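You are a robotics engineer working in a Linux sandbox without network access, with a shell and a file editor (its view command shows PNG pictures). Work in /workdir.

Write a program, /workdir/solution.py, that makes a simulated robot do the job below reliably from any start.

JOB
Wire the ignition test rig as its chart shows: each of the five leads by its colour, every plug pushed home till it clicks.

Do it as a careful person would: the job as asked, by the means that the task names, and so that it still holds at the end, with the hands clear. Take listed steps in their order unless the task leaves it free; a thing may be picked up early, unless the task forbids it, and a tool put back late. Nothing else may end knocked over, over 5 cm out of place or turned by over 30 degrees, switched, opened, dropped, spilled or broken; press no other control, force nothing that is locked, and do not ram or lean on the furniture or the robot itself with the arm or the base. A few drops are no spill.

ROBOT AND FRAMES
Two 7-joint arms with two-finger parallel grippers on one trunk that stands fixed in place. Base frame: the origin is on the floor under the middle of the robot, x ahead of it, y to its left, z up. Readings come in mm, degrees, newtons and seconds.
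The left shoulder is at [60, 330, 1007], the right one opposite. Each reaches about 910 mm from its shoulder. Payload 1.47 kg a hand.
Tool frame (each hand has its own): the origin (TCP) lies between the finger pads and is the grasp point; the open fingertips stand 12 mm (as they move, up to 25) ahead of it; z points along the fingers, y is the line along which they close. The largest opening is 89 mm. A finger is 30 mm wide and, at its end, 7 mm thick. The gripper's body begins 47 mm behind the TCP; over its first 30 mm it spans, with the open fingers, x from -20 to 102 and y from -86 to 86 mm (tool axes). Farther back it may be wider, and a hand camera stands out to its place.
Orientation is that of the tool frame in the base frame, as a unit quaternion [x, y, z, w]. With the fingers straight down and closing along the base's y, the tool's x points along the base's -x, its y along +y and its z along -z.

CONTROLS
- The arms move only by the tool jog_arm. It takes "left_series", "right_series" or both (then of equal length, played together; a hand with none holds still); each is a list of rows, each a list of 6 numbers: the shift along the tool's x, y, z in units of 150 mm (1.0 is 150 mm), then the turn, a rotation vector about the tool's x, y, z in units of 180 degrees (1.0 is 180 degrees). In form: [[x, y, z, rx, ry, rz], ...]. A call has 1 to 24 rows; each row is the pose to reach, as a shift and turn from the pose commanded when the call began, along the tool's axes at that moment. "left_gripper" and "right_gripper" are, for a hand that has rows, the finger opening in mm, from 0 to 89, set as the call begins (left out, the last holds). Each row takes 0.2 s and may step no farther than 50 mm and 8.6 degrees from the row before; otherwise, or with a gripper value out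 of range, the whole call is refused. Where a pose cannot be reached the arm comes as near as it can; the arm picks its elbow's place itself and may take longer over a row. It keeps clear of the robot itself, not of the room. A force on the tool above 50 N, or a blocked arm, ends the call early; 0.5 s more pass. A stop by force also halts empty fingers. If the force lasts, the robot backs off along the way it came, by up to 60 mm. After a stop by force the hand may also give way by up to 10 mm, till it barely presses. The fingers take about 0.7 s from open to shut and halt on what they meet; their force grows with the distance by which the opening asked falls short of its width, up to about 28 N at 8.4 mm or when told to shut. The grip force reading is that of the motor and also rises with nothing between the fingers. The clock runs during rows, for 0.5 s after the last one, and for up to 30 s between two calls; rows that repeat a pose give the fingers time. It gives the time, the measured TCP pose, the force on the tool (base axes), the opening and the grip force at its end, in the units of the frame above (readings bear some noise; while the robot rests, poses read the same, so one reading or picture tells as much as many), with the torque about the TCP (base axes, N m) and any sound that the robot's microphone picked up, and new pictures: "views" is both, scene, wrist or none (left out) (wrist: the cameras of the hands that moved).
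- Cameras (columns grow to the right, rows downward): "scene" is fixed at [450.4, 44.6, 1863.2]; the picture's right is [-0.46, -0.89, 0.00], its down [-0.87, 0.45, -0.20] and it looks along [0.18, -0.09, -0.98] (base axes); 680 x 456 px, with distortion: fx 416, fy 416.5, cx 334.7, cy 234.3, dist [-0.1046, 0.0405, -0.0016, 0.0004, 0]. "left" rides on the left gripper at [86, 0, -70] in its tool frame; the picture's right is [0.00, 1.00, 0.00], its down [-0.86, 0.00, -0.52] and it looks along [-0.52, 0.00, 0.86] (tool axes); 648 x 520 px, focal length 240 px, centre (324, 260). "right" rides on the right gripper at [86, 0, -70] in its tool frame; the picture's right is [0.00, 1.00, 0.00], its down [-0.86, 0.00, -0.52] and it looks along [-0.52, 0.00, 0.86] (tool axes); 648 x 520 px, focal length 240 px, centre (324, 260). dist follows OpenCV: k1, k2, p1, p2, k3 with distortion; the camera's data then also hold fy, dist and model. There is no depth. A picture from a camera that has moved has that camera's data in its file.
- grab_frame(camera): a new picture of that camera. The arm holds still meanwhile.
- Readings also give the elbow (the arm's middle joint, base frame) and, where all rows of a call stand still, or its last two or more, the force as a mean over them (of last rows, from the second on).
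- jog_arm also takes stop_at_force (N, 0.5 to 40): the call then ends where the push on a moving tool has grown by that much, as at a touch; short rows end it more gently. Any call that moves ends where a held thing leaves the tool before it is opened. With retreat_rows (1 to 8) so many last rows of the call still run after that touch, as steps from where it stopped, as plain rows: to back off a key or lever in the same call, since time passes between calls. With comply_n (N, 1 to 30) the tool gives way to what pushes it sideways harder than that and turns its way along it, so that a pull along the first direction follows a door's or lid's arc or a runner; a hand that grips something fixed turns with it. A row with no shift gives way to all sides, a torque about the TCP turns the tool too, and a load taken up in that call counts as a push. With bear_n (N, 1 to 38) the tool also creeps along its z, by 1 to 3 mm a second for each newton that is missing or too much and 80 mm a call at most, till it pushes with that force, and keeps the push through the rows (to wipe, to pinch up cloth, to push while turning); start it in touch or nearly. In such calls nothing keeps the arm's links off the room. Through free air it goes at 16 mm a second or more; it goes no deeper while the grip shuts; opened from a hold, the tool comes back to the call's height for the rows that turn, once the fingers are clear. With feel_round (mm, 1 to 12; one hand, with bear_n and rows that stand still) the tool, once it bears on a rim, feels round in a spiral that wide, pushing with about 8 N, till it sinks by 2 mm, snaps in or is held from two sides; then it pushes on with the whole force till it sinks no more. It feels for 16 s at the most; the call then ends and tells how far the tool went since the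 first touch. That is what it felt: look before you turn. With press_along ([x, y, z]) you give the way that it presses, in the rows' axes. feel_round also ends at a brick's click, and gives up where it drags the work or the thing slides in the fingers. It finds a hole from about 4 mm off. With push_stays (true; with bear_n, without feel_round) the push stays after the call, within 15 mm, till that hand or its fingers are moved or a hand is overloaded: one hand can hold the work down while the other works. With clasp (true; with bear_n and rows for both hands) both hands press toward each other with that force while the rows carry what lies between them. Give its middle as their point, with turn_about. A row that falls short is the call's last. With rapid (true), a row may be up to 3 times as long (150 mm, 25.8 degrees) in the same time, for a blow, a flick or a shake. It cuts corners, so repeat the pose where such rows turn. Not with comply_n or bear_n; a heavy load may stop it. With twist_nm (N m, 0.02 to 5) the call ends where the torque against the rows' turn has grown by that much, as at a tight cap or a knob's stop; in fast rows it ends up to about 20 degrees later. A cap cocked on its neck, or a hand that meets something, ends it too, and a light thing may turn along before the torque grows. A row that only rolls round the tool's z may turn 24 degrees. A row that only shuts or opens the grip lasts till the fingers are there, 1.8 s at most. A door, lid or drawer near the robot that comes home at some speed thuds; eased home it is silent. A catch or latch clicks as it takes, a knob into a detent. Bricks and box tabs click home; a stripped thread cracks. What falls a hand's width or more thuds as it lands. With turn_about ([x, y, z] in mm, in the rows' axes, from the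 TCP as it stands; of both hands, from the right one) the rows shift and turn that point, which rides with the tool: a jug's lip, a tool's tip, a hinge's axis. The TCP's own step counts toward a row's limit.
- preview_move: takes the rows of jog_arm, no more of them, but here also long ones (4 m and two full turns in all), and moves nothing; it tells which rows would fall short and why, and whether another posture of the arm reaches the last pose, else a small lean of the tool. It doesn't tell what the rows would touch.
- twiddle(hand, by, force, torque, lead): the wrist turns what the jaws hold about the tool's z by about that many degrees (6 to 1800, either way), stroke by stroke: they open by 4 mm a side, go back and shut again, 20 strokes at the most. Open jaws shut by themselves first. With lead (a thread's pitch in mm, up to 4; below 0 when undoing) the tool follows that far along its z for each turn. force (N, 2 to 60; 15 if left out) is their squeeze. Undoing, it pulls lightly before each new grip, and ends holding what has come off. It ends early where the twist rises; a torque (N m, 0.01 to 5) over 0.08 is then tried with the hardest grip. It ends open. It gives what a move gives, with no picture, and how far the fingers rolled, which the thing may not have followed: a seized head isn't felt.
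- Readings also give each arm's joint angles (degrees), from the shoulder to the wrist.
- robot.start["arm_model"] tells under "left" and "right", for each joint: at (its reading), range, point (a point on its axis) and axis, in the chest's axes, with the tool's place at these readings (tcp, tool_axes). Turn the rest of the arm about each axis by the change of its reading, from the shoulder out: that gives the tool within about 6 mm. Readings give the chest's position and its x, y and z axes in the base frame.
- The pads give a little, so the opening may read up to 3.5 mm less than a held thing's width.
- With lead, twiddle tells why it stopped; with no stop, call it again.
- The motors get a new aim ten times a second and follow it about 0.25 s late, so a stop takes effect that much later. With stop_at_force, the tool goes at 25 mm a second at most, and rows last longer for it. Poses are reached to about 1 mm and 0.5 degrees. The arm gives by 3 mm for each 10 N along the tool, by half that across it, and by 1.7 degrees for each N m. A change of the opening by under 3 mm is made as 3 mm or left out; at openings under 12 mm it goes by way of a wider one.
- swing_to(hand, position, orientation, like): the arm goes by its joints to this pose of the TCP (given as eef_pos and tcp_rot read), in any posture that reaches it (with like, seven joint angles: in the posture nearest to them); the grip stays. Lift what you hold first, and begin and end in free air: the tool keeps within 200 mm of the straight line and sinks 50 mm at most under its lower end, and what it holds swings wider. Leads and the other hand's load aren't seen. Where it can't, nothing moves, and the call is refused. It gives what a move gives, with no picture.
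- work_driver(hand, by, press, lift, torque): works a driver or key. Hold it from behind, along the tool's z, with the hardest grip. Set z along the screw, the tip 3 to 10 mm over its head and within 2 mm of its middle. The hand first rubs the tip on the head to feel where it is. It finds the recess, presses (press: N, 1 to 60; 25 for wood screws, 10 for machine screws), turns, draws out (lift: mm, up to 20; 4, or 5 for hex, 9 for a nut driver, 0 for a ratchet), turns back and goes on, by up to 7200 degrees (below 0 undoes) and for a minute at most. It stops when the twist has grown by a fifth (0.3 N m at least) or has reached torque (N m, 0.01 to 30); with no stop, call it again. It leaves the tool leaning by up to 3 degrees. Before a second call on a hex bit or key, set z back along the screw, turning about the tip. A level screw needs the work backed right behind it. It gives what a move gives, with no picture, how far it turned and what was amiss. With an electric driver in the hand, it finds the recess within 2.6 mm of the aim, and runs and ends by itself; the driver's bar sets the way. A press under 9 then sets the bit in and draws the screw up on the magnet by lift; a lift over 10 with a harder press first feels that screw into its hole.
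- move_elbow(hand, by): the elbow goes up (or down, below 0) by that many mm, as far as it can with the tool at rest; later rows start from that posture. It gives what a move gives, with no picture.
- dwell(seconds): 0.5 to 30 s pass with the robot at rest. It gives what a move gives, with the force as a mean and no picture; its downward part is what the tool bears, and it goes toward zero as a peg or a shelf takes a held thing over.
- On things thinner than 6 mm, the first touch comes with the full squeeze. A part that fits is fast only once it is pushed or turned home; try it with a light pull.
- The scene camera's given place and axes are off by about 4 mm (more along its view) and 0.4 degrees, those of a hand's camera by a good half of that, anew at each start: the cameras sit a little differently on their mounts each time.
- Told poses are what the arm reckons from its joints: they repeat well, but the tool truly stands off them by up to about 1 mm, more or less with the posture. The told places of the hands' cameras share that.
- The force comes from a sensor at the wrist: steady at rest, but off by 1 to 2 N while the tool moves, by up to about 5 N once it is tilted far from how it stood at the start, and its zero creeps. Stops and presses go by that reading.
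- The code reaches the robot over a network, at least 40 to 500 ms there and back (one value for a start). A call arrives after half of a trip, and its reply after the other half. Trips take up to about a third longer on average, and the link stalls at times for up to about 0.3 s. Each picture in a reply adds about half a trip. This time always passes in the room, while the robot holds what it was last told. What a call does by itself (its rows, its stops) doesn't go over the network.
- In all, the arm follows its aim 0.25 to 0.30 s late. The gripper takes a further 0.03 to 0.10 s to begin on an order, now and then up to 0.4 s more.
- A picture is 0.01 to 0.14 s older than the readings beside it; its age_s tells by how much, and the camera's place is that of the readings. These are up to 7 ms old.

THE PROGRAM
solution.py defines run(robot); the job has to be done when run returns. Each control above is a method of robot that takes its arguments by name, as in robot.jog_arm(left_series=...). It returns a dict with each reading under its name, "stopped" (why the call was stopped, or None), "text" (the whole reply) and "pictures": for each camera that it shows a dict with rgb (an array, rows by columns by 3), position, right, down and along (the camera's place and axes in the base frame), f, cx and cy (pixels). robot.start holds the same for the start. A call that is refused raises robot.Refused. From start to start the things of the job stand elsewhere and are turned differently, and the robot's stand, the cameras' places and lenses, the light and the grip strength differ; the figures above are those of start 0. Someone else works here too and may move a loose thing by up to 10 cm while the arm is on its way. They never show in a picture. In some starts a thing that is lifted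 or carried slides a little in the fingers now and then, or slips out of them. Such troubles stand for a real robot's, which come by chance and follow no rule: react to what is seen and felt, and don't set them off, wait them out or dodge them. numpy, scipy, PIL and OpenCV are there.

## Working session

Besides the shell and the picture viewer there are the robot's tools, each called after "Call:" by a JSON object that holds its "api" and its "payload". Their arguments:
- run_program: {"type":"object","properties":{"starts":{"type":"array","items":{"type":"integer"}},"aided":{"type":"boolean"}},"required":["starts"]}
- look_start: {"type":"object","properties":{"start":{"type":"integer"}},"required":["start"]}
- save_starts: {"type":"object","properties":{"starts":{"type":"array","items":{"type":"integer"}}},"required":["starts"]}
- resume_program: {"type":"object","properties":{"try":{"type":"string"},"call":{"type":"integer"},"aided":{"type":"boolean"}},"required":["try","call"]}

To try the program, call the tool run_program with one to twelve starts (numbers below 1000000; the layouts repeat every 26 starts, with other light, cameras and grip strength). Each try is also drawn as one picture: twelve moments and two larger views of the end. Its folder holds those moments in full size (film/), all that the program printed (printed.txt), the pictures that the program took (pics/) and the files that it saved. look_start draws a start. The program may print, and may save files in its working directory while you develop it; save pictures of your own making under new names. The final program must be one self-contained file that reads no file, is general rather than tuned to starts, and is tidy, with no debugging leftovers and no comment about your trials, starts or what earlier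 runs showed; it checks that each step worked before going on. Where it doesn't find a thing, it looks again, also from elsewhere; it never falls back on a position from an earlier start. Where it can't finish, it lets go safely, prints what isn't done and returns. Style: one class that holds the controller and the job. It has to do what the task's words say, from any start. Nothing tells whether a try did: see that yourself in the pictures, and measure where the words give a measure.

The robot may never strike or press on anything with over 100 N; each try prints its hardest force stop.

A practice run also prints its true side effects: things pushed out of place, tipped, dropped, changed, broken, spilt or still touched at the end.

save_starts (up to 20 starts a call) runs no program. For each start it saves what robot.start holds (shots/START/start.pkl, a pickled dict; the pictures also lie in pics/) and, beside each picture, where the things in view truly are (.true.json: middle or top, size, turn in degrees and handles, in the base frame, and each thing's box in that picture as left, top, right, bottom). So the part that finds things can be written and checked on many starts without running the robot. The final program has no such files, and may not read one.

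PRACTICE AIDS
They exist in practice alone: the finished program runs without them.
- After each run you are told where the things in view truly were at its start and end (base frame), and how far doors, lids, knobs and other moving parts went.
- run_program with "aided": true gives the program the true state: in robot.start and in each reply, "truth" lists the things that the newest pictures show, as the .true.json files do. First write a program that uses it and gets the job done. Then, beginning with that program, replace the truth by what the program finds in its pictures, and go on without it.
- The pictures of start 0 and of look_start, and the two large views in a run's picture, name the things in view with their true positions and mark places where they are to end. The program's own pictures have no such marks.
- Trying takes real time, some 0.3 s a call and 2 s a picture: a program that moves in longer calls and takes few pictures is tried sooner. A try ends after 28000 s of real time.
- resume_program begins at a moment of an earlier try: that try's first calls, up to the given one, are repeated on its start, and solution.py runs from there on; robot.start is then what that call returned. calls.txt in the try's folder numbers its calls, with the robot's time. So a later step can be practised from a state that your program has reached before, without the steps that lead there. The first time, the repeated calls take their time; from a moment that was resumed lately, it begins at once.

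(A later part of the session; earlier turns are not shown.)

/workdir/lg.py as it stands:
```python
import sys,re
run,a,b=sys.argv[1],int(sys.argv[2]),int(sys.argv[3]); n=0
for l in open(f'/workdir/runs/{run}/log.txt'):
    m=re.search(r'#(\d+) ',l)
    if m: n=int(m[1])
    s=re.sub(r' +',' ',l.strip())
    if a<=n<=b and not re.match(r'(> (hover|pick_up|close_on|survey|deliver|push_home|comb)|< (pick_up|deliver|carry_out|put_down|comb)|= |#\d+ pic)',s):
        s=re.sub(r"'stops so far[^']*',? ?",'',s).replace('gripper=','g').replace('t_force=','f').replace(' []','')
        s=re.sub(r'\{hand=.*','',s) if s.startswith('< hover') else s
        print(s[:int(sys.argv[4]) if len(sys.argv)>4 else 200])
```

```bash
cd /workdir && sed -n 420,600p src/c_job.py; cat src/z_dev.py; cat mkres.py; cat summ.py; cat see.py
```

```text
        self.set_grip(hand, 89)

    def has_plug(self, hand):
        return self.readings[f"{hand}_opening"] > PLUG_RADIUS

    def carry(self, hand, path):
        """Lead a held plug along a path, no farther than its lead lets it go."""
        return self.has_plug(hand) and self.move({hand: path}, step=25, stop_at_force=6) and self.has_plug(hand)

    def put_down(self, hand, held, colour, near):
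        pose = holding(held, self.clear_spot(hand, colour, near), 0)
        if not self.carry(hand, [advanced(pose, PLUG_RADIUS - CARRY_Z), advanced(pose, -8)]):
            pose = self.pose(hand)
            pose[2:] = held[2] + PLUG_RADIUS, pose[3], 0, 0
        if self.has_plug(hand):
            self.move({hand: [advanced(pose, depth) for depth in range(-6, 4)]}, step=5, stop_at_force=3)

    def press(self, hand, tip, rock=0.0):
        """Push a held plug firmly toward the rig, rocking it about its tip by so many degrees."""
        start = self.pose(hand)
        path = [holding(tip, placed(tip, start) + (step * (0.7 if rock else 1.5), 0, 0), start[3], start[5],
                        start[4] + rock * np.sin(step * np.pi / 4)) for step in range(1, 22 if not rock else 43)]
        borne = np.linalg.norm(self.readings[f"{hand}_wrist_force"])
        self.move({hand: path}, stop_at_force=float(np.clip(PUSH - borne, 12, PUSH)))

    def push_home(self, hand, colour, held, socket, roll):
        """Push the held plug into a socket, and tell whether it clicked."""
        tip, tilt, touch = held, 0.0, None
        clicks = self.heard["snap"]

        def at(depth):
            return holding(tip, np.array([depth, SOCKET_Y[socket], SOCKET_Z]), 0, roll, -tilt)

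        def depth():
            return placed(tip, self.pose(hand))[0]

        def clicked():
            return self.heard["snap"] > clicks

        for least_tilt in (2.5, 0.0, np.inf):
            view = self.tool_view(hand)
            marks = sight_held_plug(view, colour, held)
            seen = held_tilt(view, marks, held)
            seen *= abs(seen) > least_tilt
            tip = held_middle(view, marks, held, seen, touch) + PIN_TIP * plug_axes(seen)[0]
            tilt = np.clip(seen, -16, 7)
            if abs(seen - tilt) > 5:
                continue
            if not (self.carry(hand, [at(-8)]) and self.carry(hand, [at(-6)])):
                break
            self.move({hand: [at(10)]}, step=1.5, stop_at_force=6)
            on_face = depth() < 3.5 and not clicked()
            if on_face and touch is None:
                touch = self.pose(hand)
            else:
                if on_face:
                    self.move({hand: [self.pose(hand)]}, bear_n=10, feel_round=5,
                              press_along=plug_axes(tilt)[0].tolist())
                if self.has_plug(hand):
                    self.press(hand, tip)
                if self.has_plug(hand) and not clicked() and depth() > 3.5:
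                    self.press(hand, tip, rock=3.5)
                if clicked():
                    return True
            self.shift(hand, (-depth() - 9, 0, 0), step=4)
            if not self.has_plug(hand):
                break
        return False

    def deliver(self, hand, colour, held, socket, path):
        """Carry a held plug along a path and on into its socket, or else lay it down again."""
        roll = self.roll_for(hand, socket) if REAR_HOLD[0] <= held[0] <= USUAL_HOLD[0] else None
        front = np.array([CARRY_X, SOCKET_Y[socket], CARRY_Z])
        start = self.pose(hand)
        if roll is not None:
            path = path + [holding(held, place, 0, roll)
                           for place in (front, seat(socket) + (-36, 0, 6), seat(socket) - (24, 0, 0))]
        free = self.carry(hand, path)
        if free and roll is not None:
            if self.push_home(hand, colour, held, socket, roll):
                self.seated.add(socket)
            else:
                self.carry(hand, [holding(held, front, 0, roll)])
        if socket not in self.seated and self.has_plug(hand):
            self.troubles[colour] += not free
            self.put_down(hand, held, colour, front - (25, 0, 0) if free else start)
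        self.let_go(hand)

    def carry_out(self, plan):
        hand, colour = plan.hand, plan.plug.colour
        held = self.pick_up(hand, plan.plug)
        if held is not None:
            self.deliver(hand, colour, held, plan.socket, self.lift_path(hand) + plan.tow)
        self.troubles[colour] = 0 if plan.socket in self.seated else self.troubles[colour] + 1

    # Plugs that are in their sockets.

    def take_seated(self, socket):
        """Close the nearer hand where that socket's plug should be; gives the hand."""
        hand = max(SIDES, key=lambda hand: self.spare_reach(hand, holding(REAR_HOLD, seat(socket), 0)))
        pose = holding(REAR_HOLD, seat(socket), 0, self.roll_for(hand, socket) or 0)
        self.approach(hand, [advanced(pose, -110), advanced(pose, -30)], 22)
        self.move({hand: [pose]}, step=5, stop_at_force=4)
        self.set_grip(hand, 0)
        return hand

    def check_seats(self):
        """Look at the seated plugs, and push once more on any that does not look home."""
        doubtful = set(self.seated)
        for pose in ((-50, 240, 170, 5, 0, 0), (-50, 110, 170, 5, 0, 0)):
            self.move(mirrored(pose), grip=89)
            for hand, side in SIDES.items():
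                area = np.array([[-110, side * pose[1] - 170], [90, side * pose[1] + 170]])
                top = self.map_area(hand, area, 1.0, [])
                doubtful -= {socket for socket in doubtful if looks_home(top, self.chart[socket], socket)}
        for socket in sorted(doubtful):
            hand = self.take_seated(socket)
            if self.has_plug(hand):
                self.press(hand, REAR_HOLD)
            else:
                self.seated.remove(socket)
            self.let_go(hand)

    def lay_anew(self, colour):
        """Unplug a lead's seated end, lift the lead off the others and lay its loose end on a clear spot."""
        socket, = self.sockets(colour, seated=True)
        self.troubles[colour] = 0
        hand = self.take_seated(socket)
        if self.has_plug(hand) and not self.shift(hand, (-30, 0, 0), step=3, stop_at_force=25):
            self.let_go(hand)
            return
        self.seated.remove(socket)
        front = holding(REAR_HOLD, np.array([CARRY_X, SOCKET_Y[socket], CARRY_Z]), 0)
        self.deliver(hand, colour, REAR_HOLD, socket, [front, *self.hoist(hand, colour, socket).path])

    # The job.

    def wire(self):
        idle, pops = 0, 0
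        for _ in range(60):
            if len(self.seated) == len(self.chart) or self.heard["pop"] > pops:
                self.check_seats()
                pops = self.heard["pop"]
                if len(self.seated) == len(self.chart):
                    return
            plugs = self.survey(STATIONS[idle % len(STATIONS)])
            plan = min(self.plans(plugs), key=lambda plan: plan.cost, default=None)
            idle = 0 if plan else idle + 1
            stuck = [colour for colour in COLOURS if len(self.sockets(colour)) == 1
                     and (self.troubles[colour] >= 5 or idle >= len(STATIONS))]
            if stuck:
                self.lay_anew(stuck[0])
                idle = 0
            elif plan:
                self.carry_out(plan)
            elif idle >= len(STATIONS):
                return

    def do_job(self):
        self.spread_elbows()
        if not (self.find_rig() and self.calibrate()):
            print("Not done: the rig's sockets were not found, so no lead is plugged in.")
        elif not self.read_chart():
            print("Not done: the chart could not be read, so no lead is plugged in.")
        else:
            self.wire()
            for socket, colour in enumerate(self.chart):
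                if socket not in self.seated:
                    print(f"Not done: no {colour} plug is home in socket {socket + 1} from the left.")
        self.move({hand: [self.parked(hand)] for hand in SIDES})


def run(robot):
    RigWirer(robot).do_job()


# ---- development harness ----
import functools, traceback, time, pickle
np.set_printoptions(precision=1, suppress=True, linewidth=200)
_LOG = None
_N = [0, 0]
def _log(*a):
    _LOG.write('  ' * _N[1] + ' '.join(str(x) for x in a) + '\n'); _LOG.flush()
def _f(v):
    if isinstance(v, SimpleNamespace):
        if hasattr(v, 'quality'): return f"{v.colour}({v.middle[0]:.0f},{v.middle[1]:.0f},{v.yaw:.0f} q{v.quality:.2f}{'?' if v.doubt else ''} c{np.round(clutter_beside(v,-6)).astype(int).tolist()})"
        return '{' + ' '.join(f'{k}={_f(x)}' for k, x in vars(v).items() if k not in ('rgb', 'top')) + '}'
    if isinstance(v, (list, tuple)): return '[' + ' '.join(map(_f, v)) + ']'
    if isinstance(v, float): return f'{v:.1f}'
    return str(v)
class _Robot:
    def __init__(s, r): s.r = r; s.start = r.start; s.Refused = r.Refused; s.w = None
    def __getattr__(s, name):
        fn = getattr(s.r, name)
        def call(**k):
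            _N[0] += 1
            r = fn(**k)
            if name == 'grab_frame': _log(f'#{_N[0]} pic', k['camera']); return r
            hands = [h for h in SIDES if h + '_series' in k or k.get('hand') == h]
            opts = {a: b for a, b in k.items() if 'series' not in a and a not in ('like', 'orientation', 'position')}
            ex = [l[:170] for l in r['text'].split('\n') if not any(w in l for w in ('eef_pos', 'tcp_rot', 'joint angles', 'joints allow', 'elbow:', 'chest', 'clock', 'opening:', 'grip_force', 'wrist_force', 'torque:', 'mean force', 'as much as was asked'))]
            old = s.w.readings; s.w.readings = {**old, **r}
            txt = ' | '.join(f"{h[0]} {s.w.pose(h)} F{r[h+'_wrist_force']} o{r[h+'_opening']}" for h in hands)
            s.w.readings = old
            _log(f'#{_N[0]} t{r["clock"]:.0f}', txt, ' '.join(f'{a[-7:]}={b}' for a, b in opts.items()), ex or '')
            return r
        return call
def _wrap(name):
    fn = getattr(RigWirer, name)
    @functools.wraps(fn)
    def g(self, *a, **k):
        _log('>', name, _f(a)); _N[1] += 1
        try: r = fn(self, *a, **k)
        finally: _N[1] -= 1
        _log('<', name, _f(r), *( [self.fit, self.origin, self.rig_yaw] if name == 'calibrate' and hasattr(self, 'fit') else []))
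        if name == 'survey': _log('= seated', sorted(self.seated))
        return r
    setattr(RigWirer, name, g)
for _n in ('find_rig calibrate read_chart survey hover comb pick_up put_down push_home carry_out close_on hoist deliver take_seated check_seats lay_anew').split():
    if hasattr(RigWirer, _n): _wrap(_n)
def _trace(name):
    fn = globals()[name]
    def g(*a):
        r = fn(*a); _log('~', name, _f(a[1:] if name == 'looks_home' else a[3:]), _f(r)); return r
    globals()[name] = g
for _n in ('held_tilt', 'held_middle', 'looks_home'): _trace(_n)
def run(robot):
    global _LOG
    _LOG = open('log.txt', 'w'); r = _Robot(robot); w = RigWirer(r); r.w = w
    try: w.do_job()
    except Exception: _log(traceback.format_exc()); print(traceback.format_exc()[-600:])
    print('seated', len(w.seated))
"""mkres.py run call [codefile]: dev build that restores the controller's state at that call."""
import sys,re,os,numpy as np
run,call=sys.argv[1],int(sys.argv[2]); code=open(sys.argv[3]).read() if len(sys.argv)>3 else 'w.wire()\nw.move({hand: [w.parked(hand)] for hand in SIDES})'
txt=open(f'/workdir/runs/{run}/log.txt').read(); cal=txt.split('< calibrate')[1].split('\n>')[0]
f=np.array(re.search(r'array\(\[(.*?)\]',cal,re.S)[1].replace('\n','').split(','),float)
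org={h:[float(v) for v in re.search(h+r"': array\(\[(.*?)\]",cal)[1].split(',')] for h in('left','right')}
seated=[]; yaw={'l':0,'r':0}; sock=None
for l in txt.split('\n'):
    m=re.search(r'#(\d+) ',l)
    if m and int(m[1])>call: break
    for h,p in re.findall(r' ([lr]) \[(.*?)\] F',l): yaw[h]=float(p.split()[3])
    if '= seated' in l: seated=eval(re.search(r'\[.*?\]',l)[0])
    if '> carry_out' in l: sock=int(re.search(r'socket=(\d+)',l)[1])
    if '< push_home True' in l: seated=seated+[sock]
os.system('/workdir/mk.sh >/dev/null')
open('/workdir/solution.py','a').write(f'''
def run(robot):
    global _LOG
    _LOG = open('log.txt', 'w'); r = _Robot(robot); w = RigWirer(r); r.w = w
    w.origin = {{h: np.array(v) for h, v in {org}.items()}}; w.rig_yaw = {float(cal.split()[-1])}
    w.mount = dict(left=np.array({f[7:13].tolist()}), right=np.array({f[16:22].tolist()}))
    w.wrist_yaw = dict(left={yaw['l']}, right={yaw['r']}); w.seated = set({seated})
    w.chart = tuple("yellow green yellow blue black green red blue black red".split())
    w.lengths = dict(yellow=388, green=453, red=450, blue=496, black=549)
    try:
'''+''.join('        '+l+'\n' for l in code.split('\n'))+'''    except Exception: _log(traceback.format_exc()); print(traceback.format_exc()[-600:])
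    print('seated', len(w.seated))
''')
print(seated,yaw)
import sys,re,glob
def summ(path,full=False,brief=False):
    L=open(path+'/log.txt').read().split('\n'); out=[]; cur=None; t=0; n=0; seated=''
    for l in L:
        s=l.strip()
        m=re.match(r'#(\d+) t(\d+)',s)
        if m: t=int(m[2]); n=int(m[1])
        if s.startswith('> carry_out'):
            m=re.search(r'plug=(\w+\(.*?\)) hand=(\w+) socket=(\d+) tow=(\[.?)',s)
            cur=[f"#{n} {m[1]} {m[2][0]}>{m[3]}"+(' TOW' if m[4]!='[]' else '')]; out.append(cur); continue
        if s.startswith('> lay_anew') or s.startswith('> check_seats'): cur=[f'#{n} '+s[2:].upper()]; out.append(cur); continue
        if re.match('< (carry_out|lay_anew|check_seats)',s): cur=None; continue
        if cur is None:
            if s.startswith('< survey') and (full or s=='< survey []'): out.append([s[:330]])
            elif any(k in s for k in('heard','stopped','short','Trace','Error','File')): out.append([s[:200]])
            continue
        if s.startswith('< hover'):
            m=re.search(r'(q[\d.]+\??) c\[.*?\].*?(pose=\[(.*?)\] held=\[(.*?)\].*clutter=(\[.*?\])|None)',s)
            if m[2]=='None': cur.append('H:'+m[1]+' FAIL')
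            else:
                lean=float(m[3].split()[-1]); g=float(m[4].split()[0]); cl=[round(float(v)) for v in m[5][1:-1].split()]
                cur.append('H:'+m[1]+(f' L{lean:.0f}' if lean else '')+(f' G{g:.0f}' if g!=-6 else '')+(f' c{cl}' if max(cl)>12 else ''))
        elif s.startswith('> comb'): cur.append('COMB')
        elif s.startswith('< close_on'): cur.append('NOGRIP' if 'None' in s else 'z'+s[:-1].split()[-1])
        elif s.startswith('~ held_tilt'): cur.append('t'+s.split()[-1])
        elif s.startswith('> put_down'): cur.append('DOWN')
        elif s.startswith('> take_seated'): cur.append('TAKE'+s[14:])
        elif s.startswith('< push_home'): cur.append('OK' if 'True' in s else 'MISS')
        elif any(k in s for k in('Trace','Error','File')): cur.append(s)
        elif m:
            if 'l_round' in s: cur.append('feel')
            if 'left the tool' in s: cur.append('LOST')
            if 'pop' in s: cur.append('POP')
            if 'thud' in s: cur.append('THUD')
            if 'short' in s: cur.append(f'SHORT#{n}')
            if 'gripper=0.0' in s and not re.search(r' o1[23]\.',s): cur.append(re.search(r' o[\d.]+',s)[0])
            if 'stopped' in s and 'left the tool' not in s and 'l_round' not in s: cur.append('STOP('+s[s.index('stopped'):][:60]+')')
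    print('==',path.split('/')[-1],'t',t,'|',open(path+'/printed.txt').read().strip().split('\n')[-1][:80])
    for c in out:
        txt=' '.join(c)
        plain=txt.endswith('OK') and len(c)==5 and not any(k in txt for k in('TOW',' G')) or (len(c)==1 and 'CHECK' in txt)
        if not(brief and plain): print(' ',txt)
if __name__=='__main__':
    for a in sys.argv[1:]:
        if a[0]=='-': continue
        for p in sorted(glob.glob(f'/workdir/runs/{a}')): summ(p,'-f' in sys.argv,'-b' in sys.argv)
from crop import *
import re
def picmap(run):
    f=[x for x in sorted(glob.glob(f'/workdir/runs/{run}/pics/*.png'),key=lambda p:(int(p.split('/')[-1].split('_')[0]),p)) if not x.split('/')[-1].startswith('000')]
    n=[int(m[1]) for m in re.finditer(r'#(\d+) pic',open(f'/workdir/runs/{run}/log.txt').read())]
    return dict(zip(n,f))
def near(m,n): return m[min(k for k in m if k>=n)] if n<=max(m) else m[max(m)]
if __name__=='__main__':
    # see.py cols zoom box run:n,n,n ...
    cols=int(sys.argv[1]); k=float(sys.argv[2]); box=None if sys.argv[3]=='-' else [int(v) for v in sys.argv[3].split(',')]
    ims=[]
    for a in sys.argv[4:]:
        run,ns=a.split(':'); m=picmap(run)
        for n in ns.split(','):
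            im=rd(near(m,int(n)))[::-1,::-1]
            if box: im=im[box[1]:box[3],box[0]:box[2]]
            im=np.ascontiguousarray(up(im,k) if k!=1 else im); cv2.putText(im,f'{run[9:]}:{n}',(4,14),0,0.5,(255,255,0),1); ims.append(im)
    grid(ims,'a',cols)
```

```bash
cd /workdir && ls runs runs/013_start3 | head -60; python3 lg.py 013_start3 0 70 170
```

```text
runs:
003_start0
004_start0
005_start0
006_start0
007_start0
008_start1
008_start10
008_start14
008_start2
008_start22
008_start5
008_start6
008_start7
009_start22
010_start25
010_start3
011_start0
011_start10
011_start25
011_start3
012_start3
013_start3

runs/013_start3:
calls.txt
film
film.png
log.txt
pics
printed.txt
solution.py
#1 t364 l [-149.8 190.3 239.7 5.1 0.1 -0. ] F[0.4, -0.4, 0.6] o24.5 | r [-149.7 -189.5 240.1 -5.2 -0.3 -0. ] F[0.2, 0.0, 0.2] o24.5 g24.0 g24.0
< survey [blue(-179,83,63 q0.68 c[2, 56]) black(-218,-221,-92 q0.77 c[0, 0]) black(-192,324,87 q0.77 c[0, 0])]
> lay_anew [blue]
> take_seated [7]
#4 t368 l [-224.3 406.8 259.2 9.8 -0.2 0.1] F[0.5, -0.7, 0.5] o21.6 | r [ -27.7 -171.3 85.9 0.2 0.2 -0.1] F[0.2, 0.1, 0.3] o21.6 g22.0 g22.0
#5 t370 r [ -28. -171.1 56.1 0.2 -0.2 0.2] F[0.1, 0.0, 0.1] o21.6 f4
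#6 t372 r [ -28.1 -171.2 56.2 0.2 -0.2 0.2] F[0.2, 0.0, 0.2] o13.0 g0.0
< take_seated right
#7 t375 r [ -58.7 -170.5 56.1 0.2 -0.2 0.2] F[0.2, -0.1, 0.1] o13.0 f25 ['heard: pop']
> hoist [right blue 7]
< hoist {path=[[ -79.6 -464.5 566. 0. 60. 0. ] [-112. -195.8 295.4 0. 30. 0. ]] cost=0.4 plug={middle=[ -88. -395. 6.5] yaw=-83.1}}
#8 t396 r [ -94.2 -387.7 443.3 -0.3 44.6 -0. ] F[0.5, -0.1, 0.0] o13.0 f6
#9 t418 r [-110.1 -212.7 312.2 -0.1 31.9 -0.2] F[0.3, -0.2, 0.3] o13.0 f6
#10 t432 r [ -52.4 -169.5 55. 0.3 0.2 0.2] F[0.3, -0.3, 0.1] o13.0 f6
~ held_tilt -0.8
~ held_middle [-0.0 None] [-14.2 -0. 18.7]
#12 t433 r [ -51.3 -171.4 56. -0.3 -0.1 -0.3] F[0.5, -0.1, 0.0] o13.0 f6
#13 t435 r [ -49.3 -170.9 55.2 0.3 -0.3 0.3] F[0.3, -0.3, 0.0] o13.0 f6
#14 t438 r [ -35.9 -171. 55.9 0.2 0. 0.1] F[2.8, 0.0, -0.5] o13.0 f6
#15 t441 r [ -31.5 -170.6 54.6 0.3 -0.6 -0.2] F[0.7, -0.1, -0.5] o13.0 f20.155707469334423
#16 t446 r [ -27.2 -170.3 53.8 0.1 1.4 -0.3] F[-1.9, -2.0, 3.0] o13.0 f22.133974596215563 ['heard: snap']
< push_home True
#17 t448 r [ -27.7 -170.5 52.7 0.1 1.4 -0.3] F[0.4, -0.2, -0.1] o21.6 g22.0
#18 t450 r [ -31.7 -169.6 116. 0.1 1.4 -0.3] F[0.3, -0.1, 0.3] o21.6
#19 t452 r [ -31.6 -169.7 115.9 0.1 1.4 -0.3] F[0.4, -0.4, 0.1] o88.6 g89.0
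< lay_anew None
#20 t454 l [-150. 189.3 240.5 5.1 -0.2 0.1] F[0.7, 0.2, 0.3] o24.5 | r [-150.2 -190.6 240. -5. -0. 0.1] F[0.5, -0.1, 0.1] o24.1 g24.0 g24.0
< survey [blue(-37,-448,-47 q0.81 c[0, 0]) black(-218,-221,-92 q0.77 c[0, 0]) black(-192,324,87 q0.76 c[0, 0])]
> lay_anew [blue]
> take_seated [7]
#23 t458 l [-223.9 407.9 257.8 9.7 0.3 -0.4] F[0.3, -0.1, 0.6] o21.6 | r [ -28. -171.1 85.1 -0.1 0.1 0. ] F[0.4, -0.1, 0.0] o21.2 g22.0 g22.0
#24 t460 r [ -28.2 -171. 55.7 0.1 -0.2 -0.3] F[0.2, -0.2, 0.1] o21.2 f4
#25 t462 r [ -28.2 -171. 55.8 0.1 -0.2 -0.3] F[0.3, -0.2, 0.2] o13.0 g0.0
< take_seated right
#26 t465 r [ -58.1 -171. 55.6 0.1 -0.2 -0.3] F[0.3, -0.1, 0.0] o13.0 f25 ['heard: pop']
> hoist [right blue 7]
< hoist {path=[[-80.2 139.6 566. 0. 60. 0. ] [-112.2 -146.2 278.5 0. 30. 0. ]] cost=0.6 plug={middle=[-88. 70. 6.5] yaw=83.6}}
#27 t486 r [-93.7 57.5 443.8 0.1 44.2 0.3] F[0.3, -0.1, -0.1] o13.0 f6
#28 t508 r [-107.9 -112.9 313. 0.1 34.1 0.1] F[0.5, 0.1, 0.0] o13.0 f6
#29 t522 r [ -53.3 -172.4 55.1 -0.1 -0.3 -0.5] F[0.7, 0.1, -0.1] o13.0 f6
~ held_tilt 0.1
~ held_middle [0.0 None] [-14.6 -0. 18.7]
#31 t524 r [ -52.4 -170.8 56.2 -0.1 0. 0.1] F[0.2, 0.3, -0.3] o13.0 f6
#32 t525 r [ -49. -170.9 55.3 -0.1 0. 0.1] F[0.3, -0.1, 0.0] o13.0 f6
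#33 t528 r [ -40.4 -171.1 55.1 -0.1 0. 0.1] F[0.2, 0.0, 0.1] o13.0 f6
#34 t530 r [ -53.1 -170.9 55. -0.1 -0.1 0.1] F[0.2, 0.1, -0.3] o13.0
~ held_tilt 0.1
~ held_middle [0.1 [ -40.4 -171.1 55.1 -0.1 0. 0.1]] [-11.4 -0. 16.5]
#36 t532 r [ -48.3 -171.3 53.8 -0.1 0. 0.1] F[0.2, 0.1, 0.0] o13.0 f6
#37 t533 r [ -46.2 -171.1 52.9 -0.1 0. 0.1] F[0.4, -0.1, 0.0] o13.0 f6
#38 t535 r [ -41.9 -171. 52.7 -0.1 -0.5 0. ] F[0.1, 0.0, -0.1] o13.0 f6
#39 t539 r [ -32.4 -171. 55.6 0.8 -1.2 -0.8] F[-1.0, 0.1, 0.2] o13.0 bear_n=10 l_round=5 s_along=[-0.9999976254861892, 1.2246438912066153e-16, -0.0021792250877785864] ['t
#40 t541 r [ -31.3 -170.7 54.2 0.8 -2. -1.1] F[-0.4, 0.3, -0.5] o13.0 f21.97530492340404
#41 t546 r [ -26.1 -170.4 53.4 0.5 -0.4 -1.4] F[-3.4, -0.6, 2.4] o13.0 f22.292893218813454 ['heard: snap']
< push_home True
#42 t548 r [ -25.8 -170.7 52.6 0.5 -0.4 -1.4] F[0.2, 0.2, 0.2] o21.6 g22.0
#43 t550 r [ -28.6 -168.8 115.3 0.5 -0.4 -1.4] F[0.4, 0.0, -0.1] o21.6
#44 t552 r [ -28.6 -168.9 115.2 0.5 -0.4 -1.4] F[0.3, 0.1, 0.0] o88.9 g89.0
< lay_anew None
#45 t554 l [-149.7 189.5 239.5 5.2 -0.1 0.2] F[1.1, -0.2, 0.3] o24.5 | r [-150.1 -190.5 240. -4.8 -0.1 -0. ] F[0.2, 0.2, 0.0] o23.8 g24.0 g24.0
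< survey [blue(-29,173,63 q0.82 c[0, 0]) black(-218,-221,-91 q0.78 c[0, 0]) black(-191,325,87 q0.76 c[0, 0])]
> check_seats
#48 t557 l [-49.9 240.1 169.5 4.9 0.1 -0.1] F[1.0, -0.4, 0.3] o88.9 | r [ -49.3 -241.2 169.9 -5.2 0.1 0.3] F[0.2, 0.3, 0.2] o88.9 g89.0 g89.0
~ looks_home [yellow 0] True
~ looks_home [green 1] True
~ looks_home [yellow 2] True
~ looks_home [green 5] False
~ looks_home [red 6] False
~ looks_home [blue 7] False
~ looks_home [red 9] False
~ looks_home [green 5] False
~ looks_home [red 6] False
~ looks_home [blue 7] True
~ looks_home [red 9] True
#51 t560 l [-50.7 110.4 170.6 4.9 0.1 -0.1] F[0.3, 0.6, 0.8] o88.9 | r [ -50.4 -109.8 169.4 -5.1 -0.2 -0.1] F[0.5, -0.1, 0.2] o88.9 g89.0 g89.0
~ looks_home [green 5] True
~ looks_home [red 6] False
~ looks_home [red 6] True
< check_seats None
```

```bash
cd /workdir && python3 summ.py '011_*' -b | cut -c1-220; for r in runs/008_*; do echo $r $(tail -1 $r/printed.txt | cut -c1-100); done; cat lay.py | head -40; cat crop.py
```

```text
== 011_start0 t 698 | seated 10
  #77 green(-62,32,59 q0.83 c[2, 0]) l>1 H:q0.87 z19.1 t-3.8 t-2.5 OK
  #100 green(-144,-179,-83 q0.83 c[0, 49]) r>5 H:q0.88 c[0, 60] NOGRIP
  #109 yellow(-83,-19,-73 q0.86 c[0, 0]) r>2 H:q0.89 z19.1 DOWN
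  #140 green(-145,-140,-82 q0.84 c[0, 215]) r>5 H:q0.87 c[0, 205] NOGRIP
  #149 green(-145,-140,-82 q0.84 c[0, 208]) r>5 H:q0.87 G-13 c[0, 160] NOGRIP
  #176 black(-153,-150,-90 q0.70 c[282, 0]) r>8 H:q0.73 c[311, 0] NOGRIP
  #185 black(-152,-150,-89 q0.69 c[288, 0]) r>8 H:q0.69 G-13 c[300, 0] NOGRIP
  #211 red(-148,63,84 q0.54 c[163, 0]) r>6 H:q0.54 c[192, 0]  o3.6 STOP(stopped in row 1 (right hand): the force on the tool passed ) NOGRIP
  #224 black(-152,-151,-91 q0.67 c[273, 0]) r>8 H:q0.69 G21 c[19, 0] COMB H:q0.69 FAIL
  #234 t482 l [-148.9  190.6  240.8    5.2    0.5   -0. ] F[-0.1, 0.6, 0.3] o24.4 | r [-150.1 -190.7  239.7   -4.9    0.    -0.3] F[0.7, -0.1, 0.3] o23.9 gripper=24.0 gripper=24.0 ['heard: thud', 'stops
  #269 red(-99,58,77 q0.82 c[80, 63]) r>6 H:q0.87 c[60, 86] COMB H:q0.87 c[64, 119]  o10.5 NOGRIP
  #288 red(-97,58,74 q0.84 c[155, 31]) l>6 H:q0.86 G-13 c[151, 40] COMB H:q0.87 G-13 c[141, 41] z22.6 DOWN
  #324 CHECK_SEATS [] TAKE[5]
== 011_start10 t 675 | seated 10
  #59 yellow(-32,-117,-4 q0.69 c[0, 0]) l>2 H:q0.70 z19.1 DOWN
  #73 green(-104,-334,-93 q0.79 c[0, 0]) r>5 TOW H:q0.87 z19.1 t0.3 OK
  #92 green(-130,-133,72 q0.55 c[46, 43]) l>1 H:q0.59 c[70, 32] COMB H:q0.59 FAIL
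  #103 yellow(-73,-18,46 q0.82 c[14, 0]) l>2 H:q0.85 G-13 c[13, 0] z23. DOWN
  #117 green(-114,-98,62 q0.84 c[161, 217]) l>1 H:q0.87 c[174, 185] COMB H:q0.87 FAIL
  #178 black(-110,-237,-95 q0.71 c[0, 0]) r>8 H:q0.80 z19.1 t-1.7 t-1.7 OK
  #200 black(-107,217,78 q0.61? c[157, 0]) l>4 H:q0.83 c[161, 0]  o0.8 NOGRIP
  #211 black(-82,210,74 q0.68 c[0, 0]) l>4 H:q0.83 NOGRIP
  #220 black(-83,211,74 q0.67 c[0, 0]) l>4 H:q0.84 G-13 z19.1 t-1.6 OK
== 011_start25 t 614 | seated 10
  #24 yellow(-75,312,94 q0.86 c[0, 0]) l>0 TOW H:q0.90 z19.1 t0.9 OK
  #42 yellow(-108,1,-65 q0.86 c[0, 6]) r>2 H:q0.88 c[0, 14] z23.5 DOWN
  #56 yellow(-137,130,-26 q0.86 c[51, 36]) l>2 H:q0.89 c[52, 44] COMB H:q0.89 c[50, 44] z22.3 t7.2 t9.4 t6.3 MISS DOWN
  #107 green(-88,177,93 q0.76 c[0, 0]) l>1 H:q0.80? c[63, 19] COMB H:q0.86 z19.1 t-0.6 OK
  #250 CHECK_SEATS [] TAKE[5]
== 011_start3 t 857 | seated 8
  #145 blue(-180,83,64 q0.68 c[1, 56]) l>3 H:q0.74 c[0, 58] NOGRIP
  #154 blue(-170,85,78 q0.76 c[92, 0]) l>3 H:q0.80 G-13 c[61, 0] z22.8
  #166 blue(-163,72,68 q0.54 c[0, 0]) r>3 H:q0.60 G-13 z19.1 DOWN
  #180 t437 l [-194.2  313.1  249.8    7.4   -0.3    0.1] F[-0.4, -3.3, 1.3] o22.3 | r [-119.6   -7.   158.1    1.     1.2    4.2] F[12.7, 28.4, -16.1] o25.9 gripper=24.0 gripper=24.0 ['stops so far: 1,
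  #180 blue(-92,56,9 q0.86 c[0, 0]) l>3 STOP(stopped in row 2 (right hand): the force on the tool passed ) H:q0.86 FAIL
  #184 t440 l [-181.4  281.7  242.1    7.1   -0.6    0.1] F[0.1, -4.1, -0.5] o22.3 | r [-122.2  -16.2  164.2    3.7    3.9    7.7] F[17.4, 29.4, -22.1] o25.2 gripper=24.0 gripper=24.0 ['stops so far: 3,
  #184 LAY_ANEW [BLUE] TAKE[7] STOP(stopped in row 3 (right hand): the force on the tool passed ) POP  o0.0
  #191 CHECK_SEATS [] TAKE[1]  o0.0 TAKE[5]
  #243 black(-217,-269,-64 q0.79 c[0, 0]) r>8 H:q0.81 z19.1 t-1.0 OK STOP(stopped in row 3 (right hand): the force on the tool passed )
  #260 blue(-93,57,9 q0.79 c[52, 6]) r>3 H:q0.70 c[50, 13] COMB H:q0.70 FAIL
  #271 blue(-51,76,15 q0.84 c[0, 0]) l>3 H:q0.89 c[0, 90] NOGRIP
  #280 blue(-51,77,15 q0.85 c[0, 0]) r>3 H:q0.88 G-13 c[0, 94] NOGRIP
  #288 blue(-52,77,16 q0.85 c[0, 0]) l>3 H:q0.88 c[0, 92] COMB H:q0.88 c[0, 89] NOGRIP
  #299 blue(-51,77,16 q0.84 c[0, 0]) r>3 H:q0.88 G-21 c[0, 83] NOGRIP
  #308 blue(-52,77,16 q0.85 c[0, 0]) l>3 H:q0.88 G-13 c[0, 73] NOGRIP
  #317 blue(-52,77,16 q0.85 c[0, 0]) r>3 H:q0.88 L10 G4 c[0, 85] NOGRIP
  #326 blue(-52,76,15 q0.85 c[1, 0]) l>3 H:q0.88 c[0, 63] NOGRIP
  #335 blue(-52,76,15 q0.85 c[0, 0]) r>3 H:q0.88 G-21 c[0, 41] NOGRIP
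  #344 blue(-51,76,15 q0.85 c[0, 0]) l>3 H:q0.88 G-13 c[0, 66] NOGRIP
  #353 blue(-52,76,16 q0.85 c[0, 0]) r>3 H:q0.87 c[0, 90] NOGRIP
  #362 blue(-52,76,15 q0.85 c[0, 0]) l>3 H:q0.88 L10 G4 c[0, 87] NOGRIP
  #371 blue(-52,77,16 q0.85 c[0, 0]) r>3 H:q0.88 G-21 c[0, 27] NOGRIP
  #380 blue(-51,77,16 q0.85 c[0, 0]) l>3 H:q0.88 G-13 c[0, 49] NOGRIP
  #388 blue(-51,77,15 q0.85 c[0, 0]) r>3 H:q0.88 L10 G4 c[0, 82] NOGRIP
  #397 blue(-51,77,16 q0.85 c[0, 0]) l>3 H:q0.89 c[0, 75] NOGRIP
  #406 blue(-52,77,16 q0.85 c[0, 0]) r>3 H:q0.88 G-21 c[0, 39]  o6.1 NOGRIP
runs/008_start1 t=25.3 right p=[ 540.7 -276.5 842.1] err=[-0.2 -0.4 0.1] rerr=[-0.1 -0.1 -0.1] F=[-0.2, 0.0, 0.2]
runs/008_start10 t=28.8 right p=[ 518.2 -356. 842.3] err=[-0.6 0. 0.3] rerr=[ 0. -0.2 -0.1] F=[0.3, 0.2, -0.1]
runs/008_start14 t=32.0 right p=[ 481.7 -120.2 842. ] err=[-0.3 -0.2 0. ] rerr=[-0.1 -0.1 -0. ] F=[0.0, 0.0, 0.0] T
runs/008_start2 t=26.8 right p=[ 432.7 -318.2 842.3] err=[-0.4 -0.1 0.3] rerr=[-0.2 0. 0.1] F=[0.2, 0.2, -0.1]
runs/008_start22 t=24.4 right p=[ 649.1 -232.4 907.5] err=[ 0.6 -0.7 -0.8] rerr=[-0.1 0.1 0.1] F=[0.0, -0.4, 0.0]
runs/008_start5 t=27.8 right p=[ 401.3 -342.4 841.9] err=[-0.5 -0.4 -0.1] rerr=[ 0.2 0.2 -0.1] F=[-0.4, -0.2, -0.3
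runs/008_start6 t=25.8 right p=[ 435. -274.2 842. ] err=[-0.9 -0.1 0. ] rerr=[-0. -0. 0.1] F=[0.1, -0.3, 0.0]
runs/008_start7 t=30.5 right p=[ 445.1 -315.6 841.7] err=[ 0.2 0.5 -0.3] rerr=[ 0.2 -0.1 0. ] F=[-0.3, 0.0, -0.2]
from crop import *
import json
L=pickle.load(open('layouts.pkl','rb'))
SO=np.array([307,215,142,102,62,-16,-80,-171,-263,-307.])
COL={'red':(220,30,30),'green':(20,160,40),'blue':(40,80,230),'yellow':(230,200,0),'black':(0,0,0)}
ch=['yellow','green','yellow','blue','black','green','red','blue','black','red']
ims=[]
for s in range(26):
    (fx,cy,yaw),_=L[s]; fx=round((fx+2-25)/50)*50+25
    T={}
    for c in ('scene','left','right'):
        for th in json.load(open(f'shots/{s}/pics/000_{c}.true.json'))['things']: T[(th['name'],tuple(th['centre']))]=th
    k=.5
    im=np.full((170,520,3),235,np.uint8)
    def px(x,y): return (int(260-(y-cy)*k),int(25+(fx-x)*k))
    cv2.rectangle(im,px(fx,cy+342),px(fx+50,cy-329),(170,170,150),-1)
    for d,c in zip(SO,ch): cv2.circle(im,px(fx+6,cy+d),3,COL[c],-1)
    for (n,c),th in T.items():
        col=COL[n.split()[0]]
        if 'lead' in n:
            P=np.array(th['corners']); u=np.unique(P,axis=0); cv2.line(im,px(*u[0][:2]),px(*u[-1][:2]),col,1)
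            for (n2,c2),t2 in T.items():
                if n2==n.split()[0]+' plug':
                    e=u[np.linalg.norm(u-c2,axis=1).argmin()]; d=np.array(c2)-e; d/=np.linalg.norm(d)
                    c2=np.array(c2)
                    cv2.line(im,px(*(c2-17*d)[:2]),px(*(c2+13*d)[:2]),col,6); cv2.line(im,px(*c2[:2]),px(*(c2+27*d)[:2]),(90,90,90),2)
    cv2.line(im,px(fx-290,0),px(fx-260,0),(255,0,255),2)
    cv2.putText(im,f'{s}: {fx},{cy:.0f}',(3,165),0,.5,(0,0,0),1)
    cv2.rectangle(im,(0,0),(519,169),(0,0,0))
    ims.append(im)
ims+= [ims[0]*0]
save('a',np.vstack([np.hstack(ims[i:i+3]) for i in range(0,27,3)]))
import sys,cv2,pickle,numpy as np
def load(s): return pickle.load(open(f'/workdir/shots/{s}/start.pkl','rb'))
def save(n,im): cv2.imwrite(f'/workdir/v/{n}.png',im[...,::-1] if im.ndim==3 else im)
def up(im,k): return cv2.resize(im,None,fx=k,fy=k,interpolation=cv2.INTER_CUBIC)
def rd(p): return cv2.imread(p)[...,::-1]
def sheet(paths,n,cols=2,flip=True,k=1,box=None):
    ims=[]
    for p in paths:
        im=rd(p)
        if flip and 'scene' not in p: im=im[::-1,::-1]
        if box: im=im[box[1]:box[3],box[0]:box[2]]
        im=np.ascontiguousarray(up(im,k) if k!=1 else im)
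        cv2.putText(im,p.split('/')[-1][:-4],(4,14),0,0.5,(255,255,0),1)
        ims.append(im)
    h=max(i.shape[0] for i in ims); w=max(i.shape[1] for i in ims)
    ims=[np.pad(i,((0,h-i.shape[0]),(0,w-i.shape[1]),(0,0))) for i in ims]
    while len(ims)%cols: ims.append(np.zeros_like(ims[0]))
    save(n,np.vstack([np.hstack(ims[i:i+cols]) for i in range(0,len(ims),cols)]))
def camR(p): return np.array([p['right'],p['down'],p['along']],float)
def proj(p,P):
    c=(np.asarray(P,float)-p['position'])@camR(p).T
    x=c[...,0]/c[...,2]; y=c[...,1]/c[...,2]
    if 'dist' in p:
        k1,k2,p1,p2,k3=p['dist']; r2=x*x+y*y; g=1+k1*r2+k2*r2**2+k3*r2**3
        x,y=x*g+2*p1*x*y+p2*(r2+2*x*x),y*g+p1*(r2+2*y*y)+2*p2*x*y
    return np.stack([p['f']*x+p['cx'],p.get('fy',p['f'])*y+p['cy']],-1)
def warp(p,o,du,dv,w,h,interp=cv2.INTER_CUBIC):
    u,v=np.meshgrid(np.arange(w),np.arange(h))
    P=np.array(o,float)+u[...,None]*np.array(du,float)+v[...,None]*np.array(dv,float)
    m=proj(p,P).astype(np.float32)
    return cv2.remap(p['rgb'],m[...,0],m[...,1],interp)
import json,glob
np.set_printoptions(precision=2,suppress=True,linewidth=200)
def pic(path):
    p=json.load(open(path[:-4]+'.json')); p['rgb']=np.ascontiguousarray(rd(path)); return p
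def pics(run,h): return [pic(f) for f in sorted(glob.glob(f'/workdir/runs/{run}/pics/*_{h}.png'))]
def grid(ims,n,cols):
    h=max(i.shape[0] for i in ims); w=max(i.shape[1] for i in ims)
    ims=[np.pad(i if i.ndim==3 else np.dstack([i]*3),((0,h-i.shape[0]+2),(0,w-i.shape[1]+2),(0,0))) for i in ims]
    while len(ims)%cols: ims.append(np.zeros_like(ims[0]))
    save(n,np.vstack([np.hstack(ims[i:i+cols]) for i in range(0,len(ims),cols)]))
```

View /workdir/runs/013_start3/film.png

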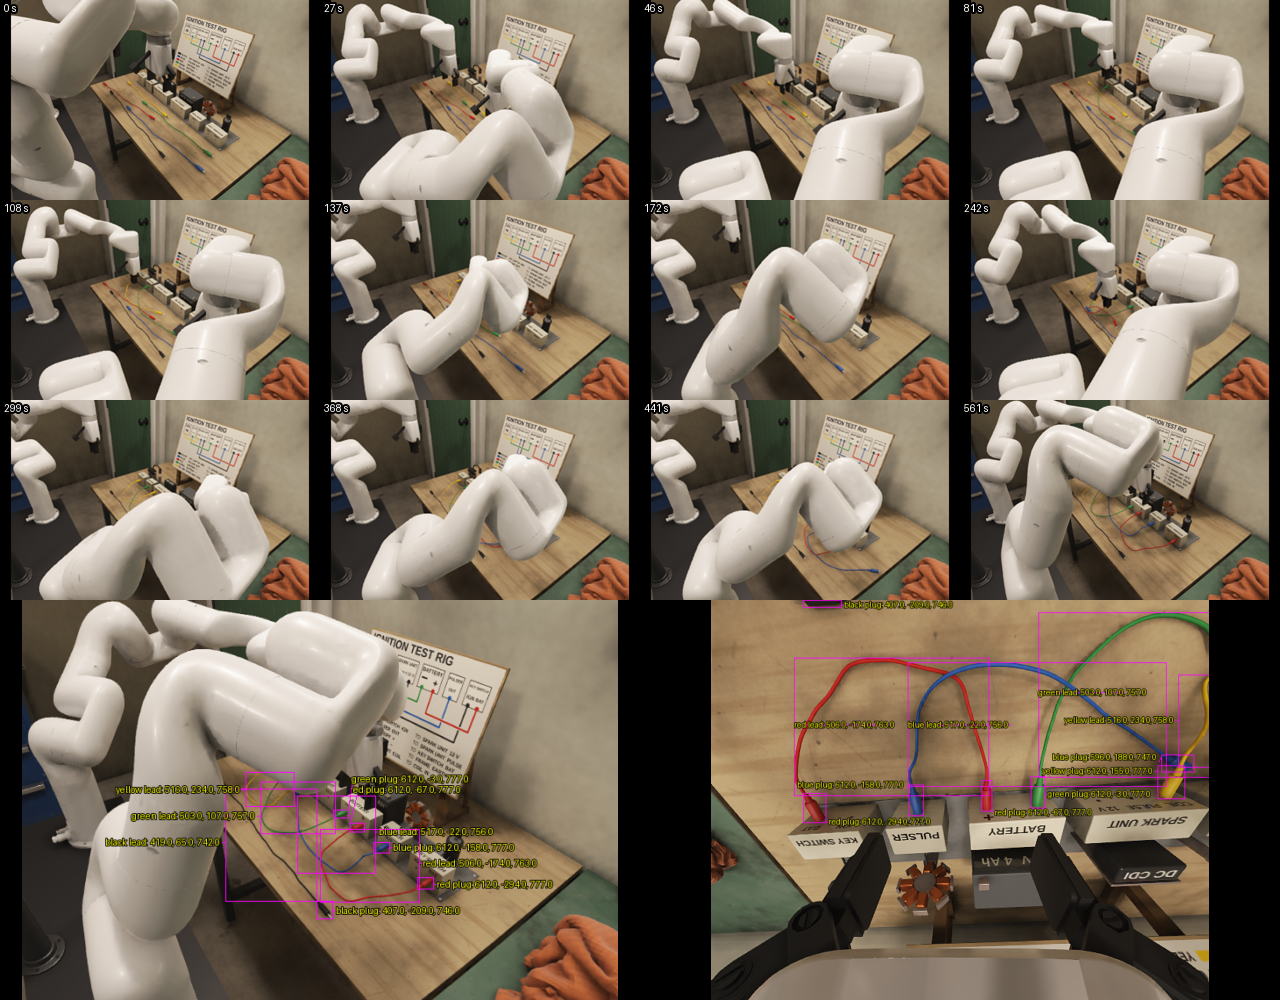

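```bash
cd /workdir && for r in 011_start0 011_start10 011_start3; do echo == $r; awk '/> close_on/{buf=$0; next} buf!=""{buf=buf"\n"$0} /< close_on/{ if ($0 ~ /None/) print buf; buf=""}' runs/$r/log.txt | grep -E "close_on \[|force=2.5" | sed -e 's/  */ /g' -e 's/held=.*clutter/clutter/' | cut -c1-120 | paste - - | head -9; done
```

```text
== 011_start0
 > close_on [{hand=right pose=[-144.4 -172.1 25.2 -84. 0. 0. ] clutter=[0.0 60.0]}]	 #106 t216 r [-144. -172.8 37.5 -83.9 -0. 0. ] F[0.4, -0.5, 1.1] o24.8 t_force=2.5 
 > close_on [{hand=right pose=[-144.8 -134.4 25.2 -83. 0. 0. ] clutter=[0.0 204.7]}]	 #146 t299 r [-144.3 -134.3 38.6 -82.9 0.1 0.2] F[0.5, 0.1, 0.5] o24.4 t_force=2.5 
 > close_on [{hand=right pose=[-145.6 -127.9 25.2 -82. 0. 0. ] clutter=[0.0 160.0]}]	 #155 t312 r [-144.9 -127.6 38.5 -82. 0.1 -0.1] F[0.5, -0.1, 0.7] o24.4 t_force=2.5 
 > close_on [{hand=right pose=[-152.7 -143.9 25.2 -90. 0. 0. ] clutter=[311.4 0.0]}]	 #182 t373 r [-152.8 -143.4 38.4 -89.9 0.1 0.4] F[0.9, 0.0, 0.4] o24.4 t_force=2.5 
 > close_on [{hand=right pose=[-152.1 -137.2 25.2 -90. 0. 0. ] clutter=[300.5 0.0]}]	 #191 t386 r [-151.7 -137.3 38.1 -89.8 0.1 -0.1] F[0.5, 0.0, 0.7] o24.4 t_force=2.5 
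 > close_on [{hand=right pose=[-147.8 55.1 25.2 -273. 0. 0. ] clutter=[191.5 0.0]}]	 #218 t450 r [-147.7 54.9 30. -272.9 0.4 -0.2] F[0.4, 0.1, 0.8] o24.8 t_force=2.5 
 > close_on [{hand=right pose=[-100.4 51.9 25.2 -284. 0. 0. ] clutter=[64.1 119.0]}]	 #282 t586 r [-100.5 52.1 29.2 -284. -0.1 -0.1] F[0.7, 0.0, 0.8] o24.8 t_force=2.5 ['stops so far: 1, the hardest at 50 
== 011_start10
 > close_on [{hand=left pose=[-107.8 210.7 25.2 79. 0. 0. ] clutter=[161.1 0.0]}]	 #206 t520 l [-107.5 210.6 29.8 79.3 0.1 -0.1] F[-0.3, -0.1, 0.2] o24.4 t_force=2.5 
 > close_on [{hand=left pose=[-83.8 204. 25.2 75. 0. 0. ] clutter=[0.0 0.0]}]	 #217 t538 l [-83.8 203.4 31.4 75.1 0.1 -0.1] F[0.3, -0.6, 0.8] o24.1 t_force=2.5 
== 011_start3
 > close_on [{hand=left pose=[-181.7 78.4 25.2 64. 0. 0. ] clutter=[0.0 57.9]}]	 #151 t372 l [-181.5 77.9 35. 64.2 0.2 -0.3] F[0.8, -0.6, 1.5] o24.5 t_force=2.5 
 > close_on [{hand=left pose=[-57.1 75.2 25.2 16. 0. 0. ] clutter=[0.0 90.4]}]	 #277 t639 l [-56.7 74.6 43. 16. -0.1 -0.1] F[-0.1, 1.1, 4.5] o24.8 t_force=2.5 ['stops so far: 5, the hardest at 69 N']
 > close_on [{hand=right pose=[-63. 72.9 25.2 16. 0. 0. ] clutter=[0.0 93.6]}]	 > close_on [{hand=left pose=[-56.8 75.2 25.2 16. 0. 0. ] clutter=[0.0 89.0]}]
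 #296 t666 l [-57.2 74.1 43.7 15.9 -0.1 -0.2] F[-0.4, 1.4, 3.9] o24.5 t_force=2.5 ['stops so far: 5, the hardest at 69 N	 > close_on [{hand=right pose=[-70.9 70.7 25.2 16. 0. 0. ] clutter=[0.0 83.0]}]
 #305 t680 r [-70.5 70.9 35.9 16.4 0.1 -0. ] F[0.4, 0.0, 1.8] o24.5 t_force=2.5 ['stops so far: 5, the hardest at 69 N']	 > close_on [{hand=left pose=[-64.1 72.9 25.2 16. 0. 0. ] clutter=[0.0 73.1]}]
 #314 t693 l [-63.3 70.7 49.5 15.8 0.6 -0.3] F[-1.7, -0.1, 4.6] o24.8 t_force=2.5 ['stops so far: 5, the hardest at 69 N	 > close_on [{hand=right pose=[-45.9 73.4 27.8 16. 0. 10. ] clutter=[0.0 85.3]}]
 #323 t706 r [-45.8 72.8 52.7 16.1 0.1 10. ] F[-0.8, 0.5, 4.1] o18.7 t_force=2.5 ['stops so far: 5, the hardest at 69 N'	 > close_on [{hand=left pose=[-56.5 74.9 25.2 16. 0. 0. ] clutter=[0.0 62.6]}]
 #332 t719 l [-57.2 75.7 44.7 15.9 0.1 -0.2] F[-1.1, 1.9, 2.7] o23.0 t_force=2.5 ['stops so far: 5, the hardest at 69 N'	 > close_on [{hand=right pose=[-70.4 70.7 25.2 16. 0. 0. ] clutter=[0.0 41.3]}]
 #341 t732 r [-69.6 71.1 33.6 15.9 -0. -0.1] F[0.2, -0.1, 1.5] o23.8 t_force=2.5 ['stops so far: 5, the hardest at 69 N'	 > close_on [{hand=left pose=[-63.8 72.6 25.2 16. 0. 0. ] clutter=[0.0 65.5]}]
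```

```bash
cd /workdir && python3 see.py 4 1.2 204,130,464,380 011_start0:104,144,180,215 011_start10:204,215 011_start3:149,275
```

```text
(no output)
```

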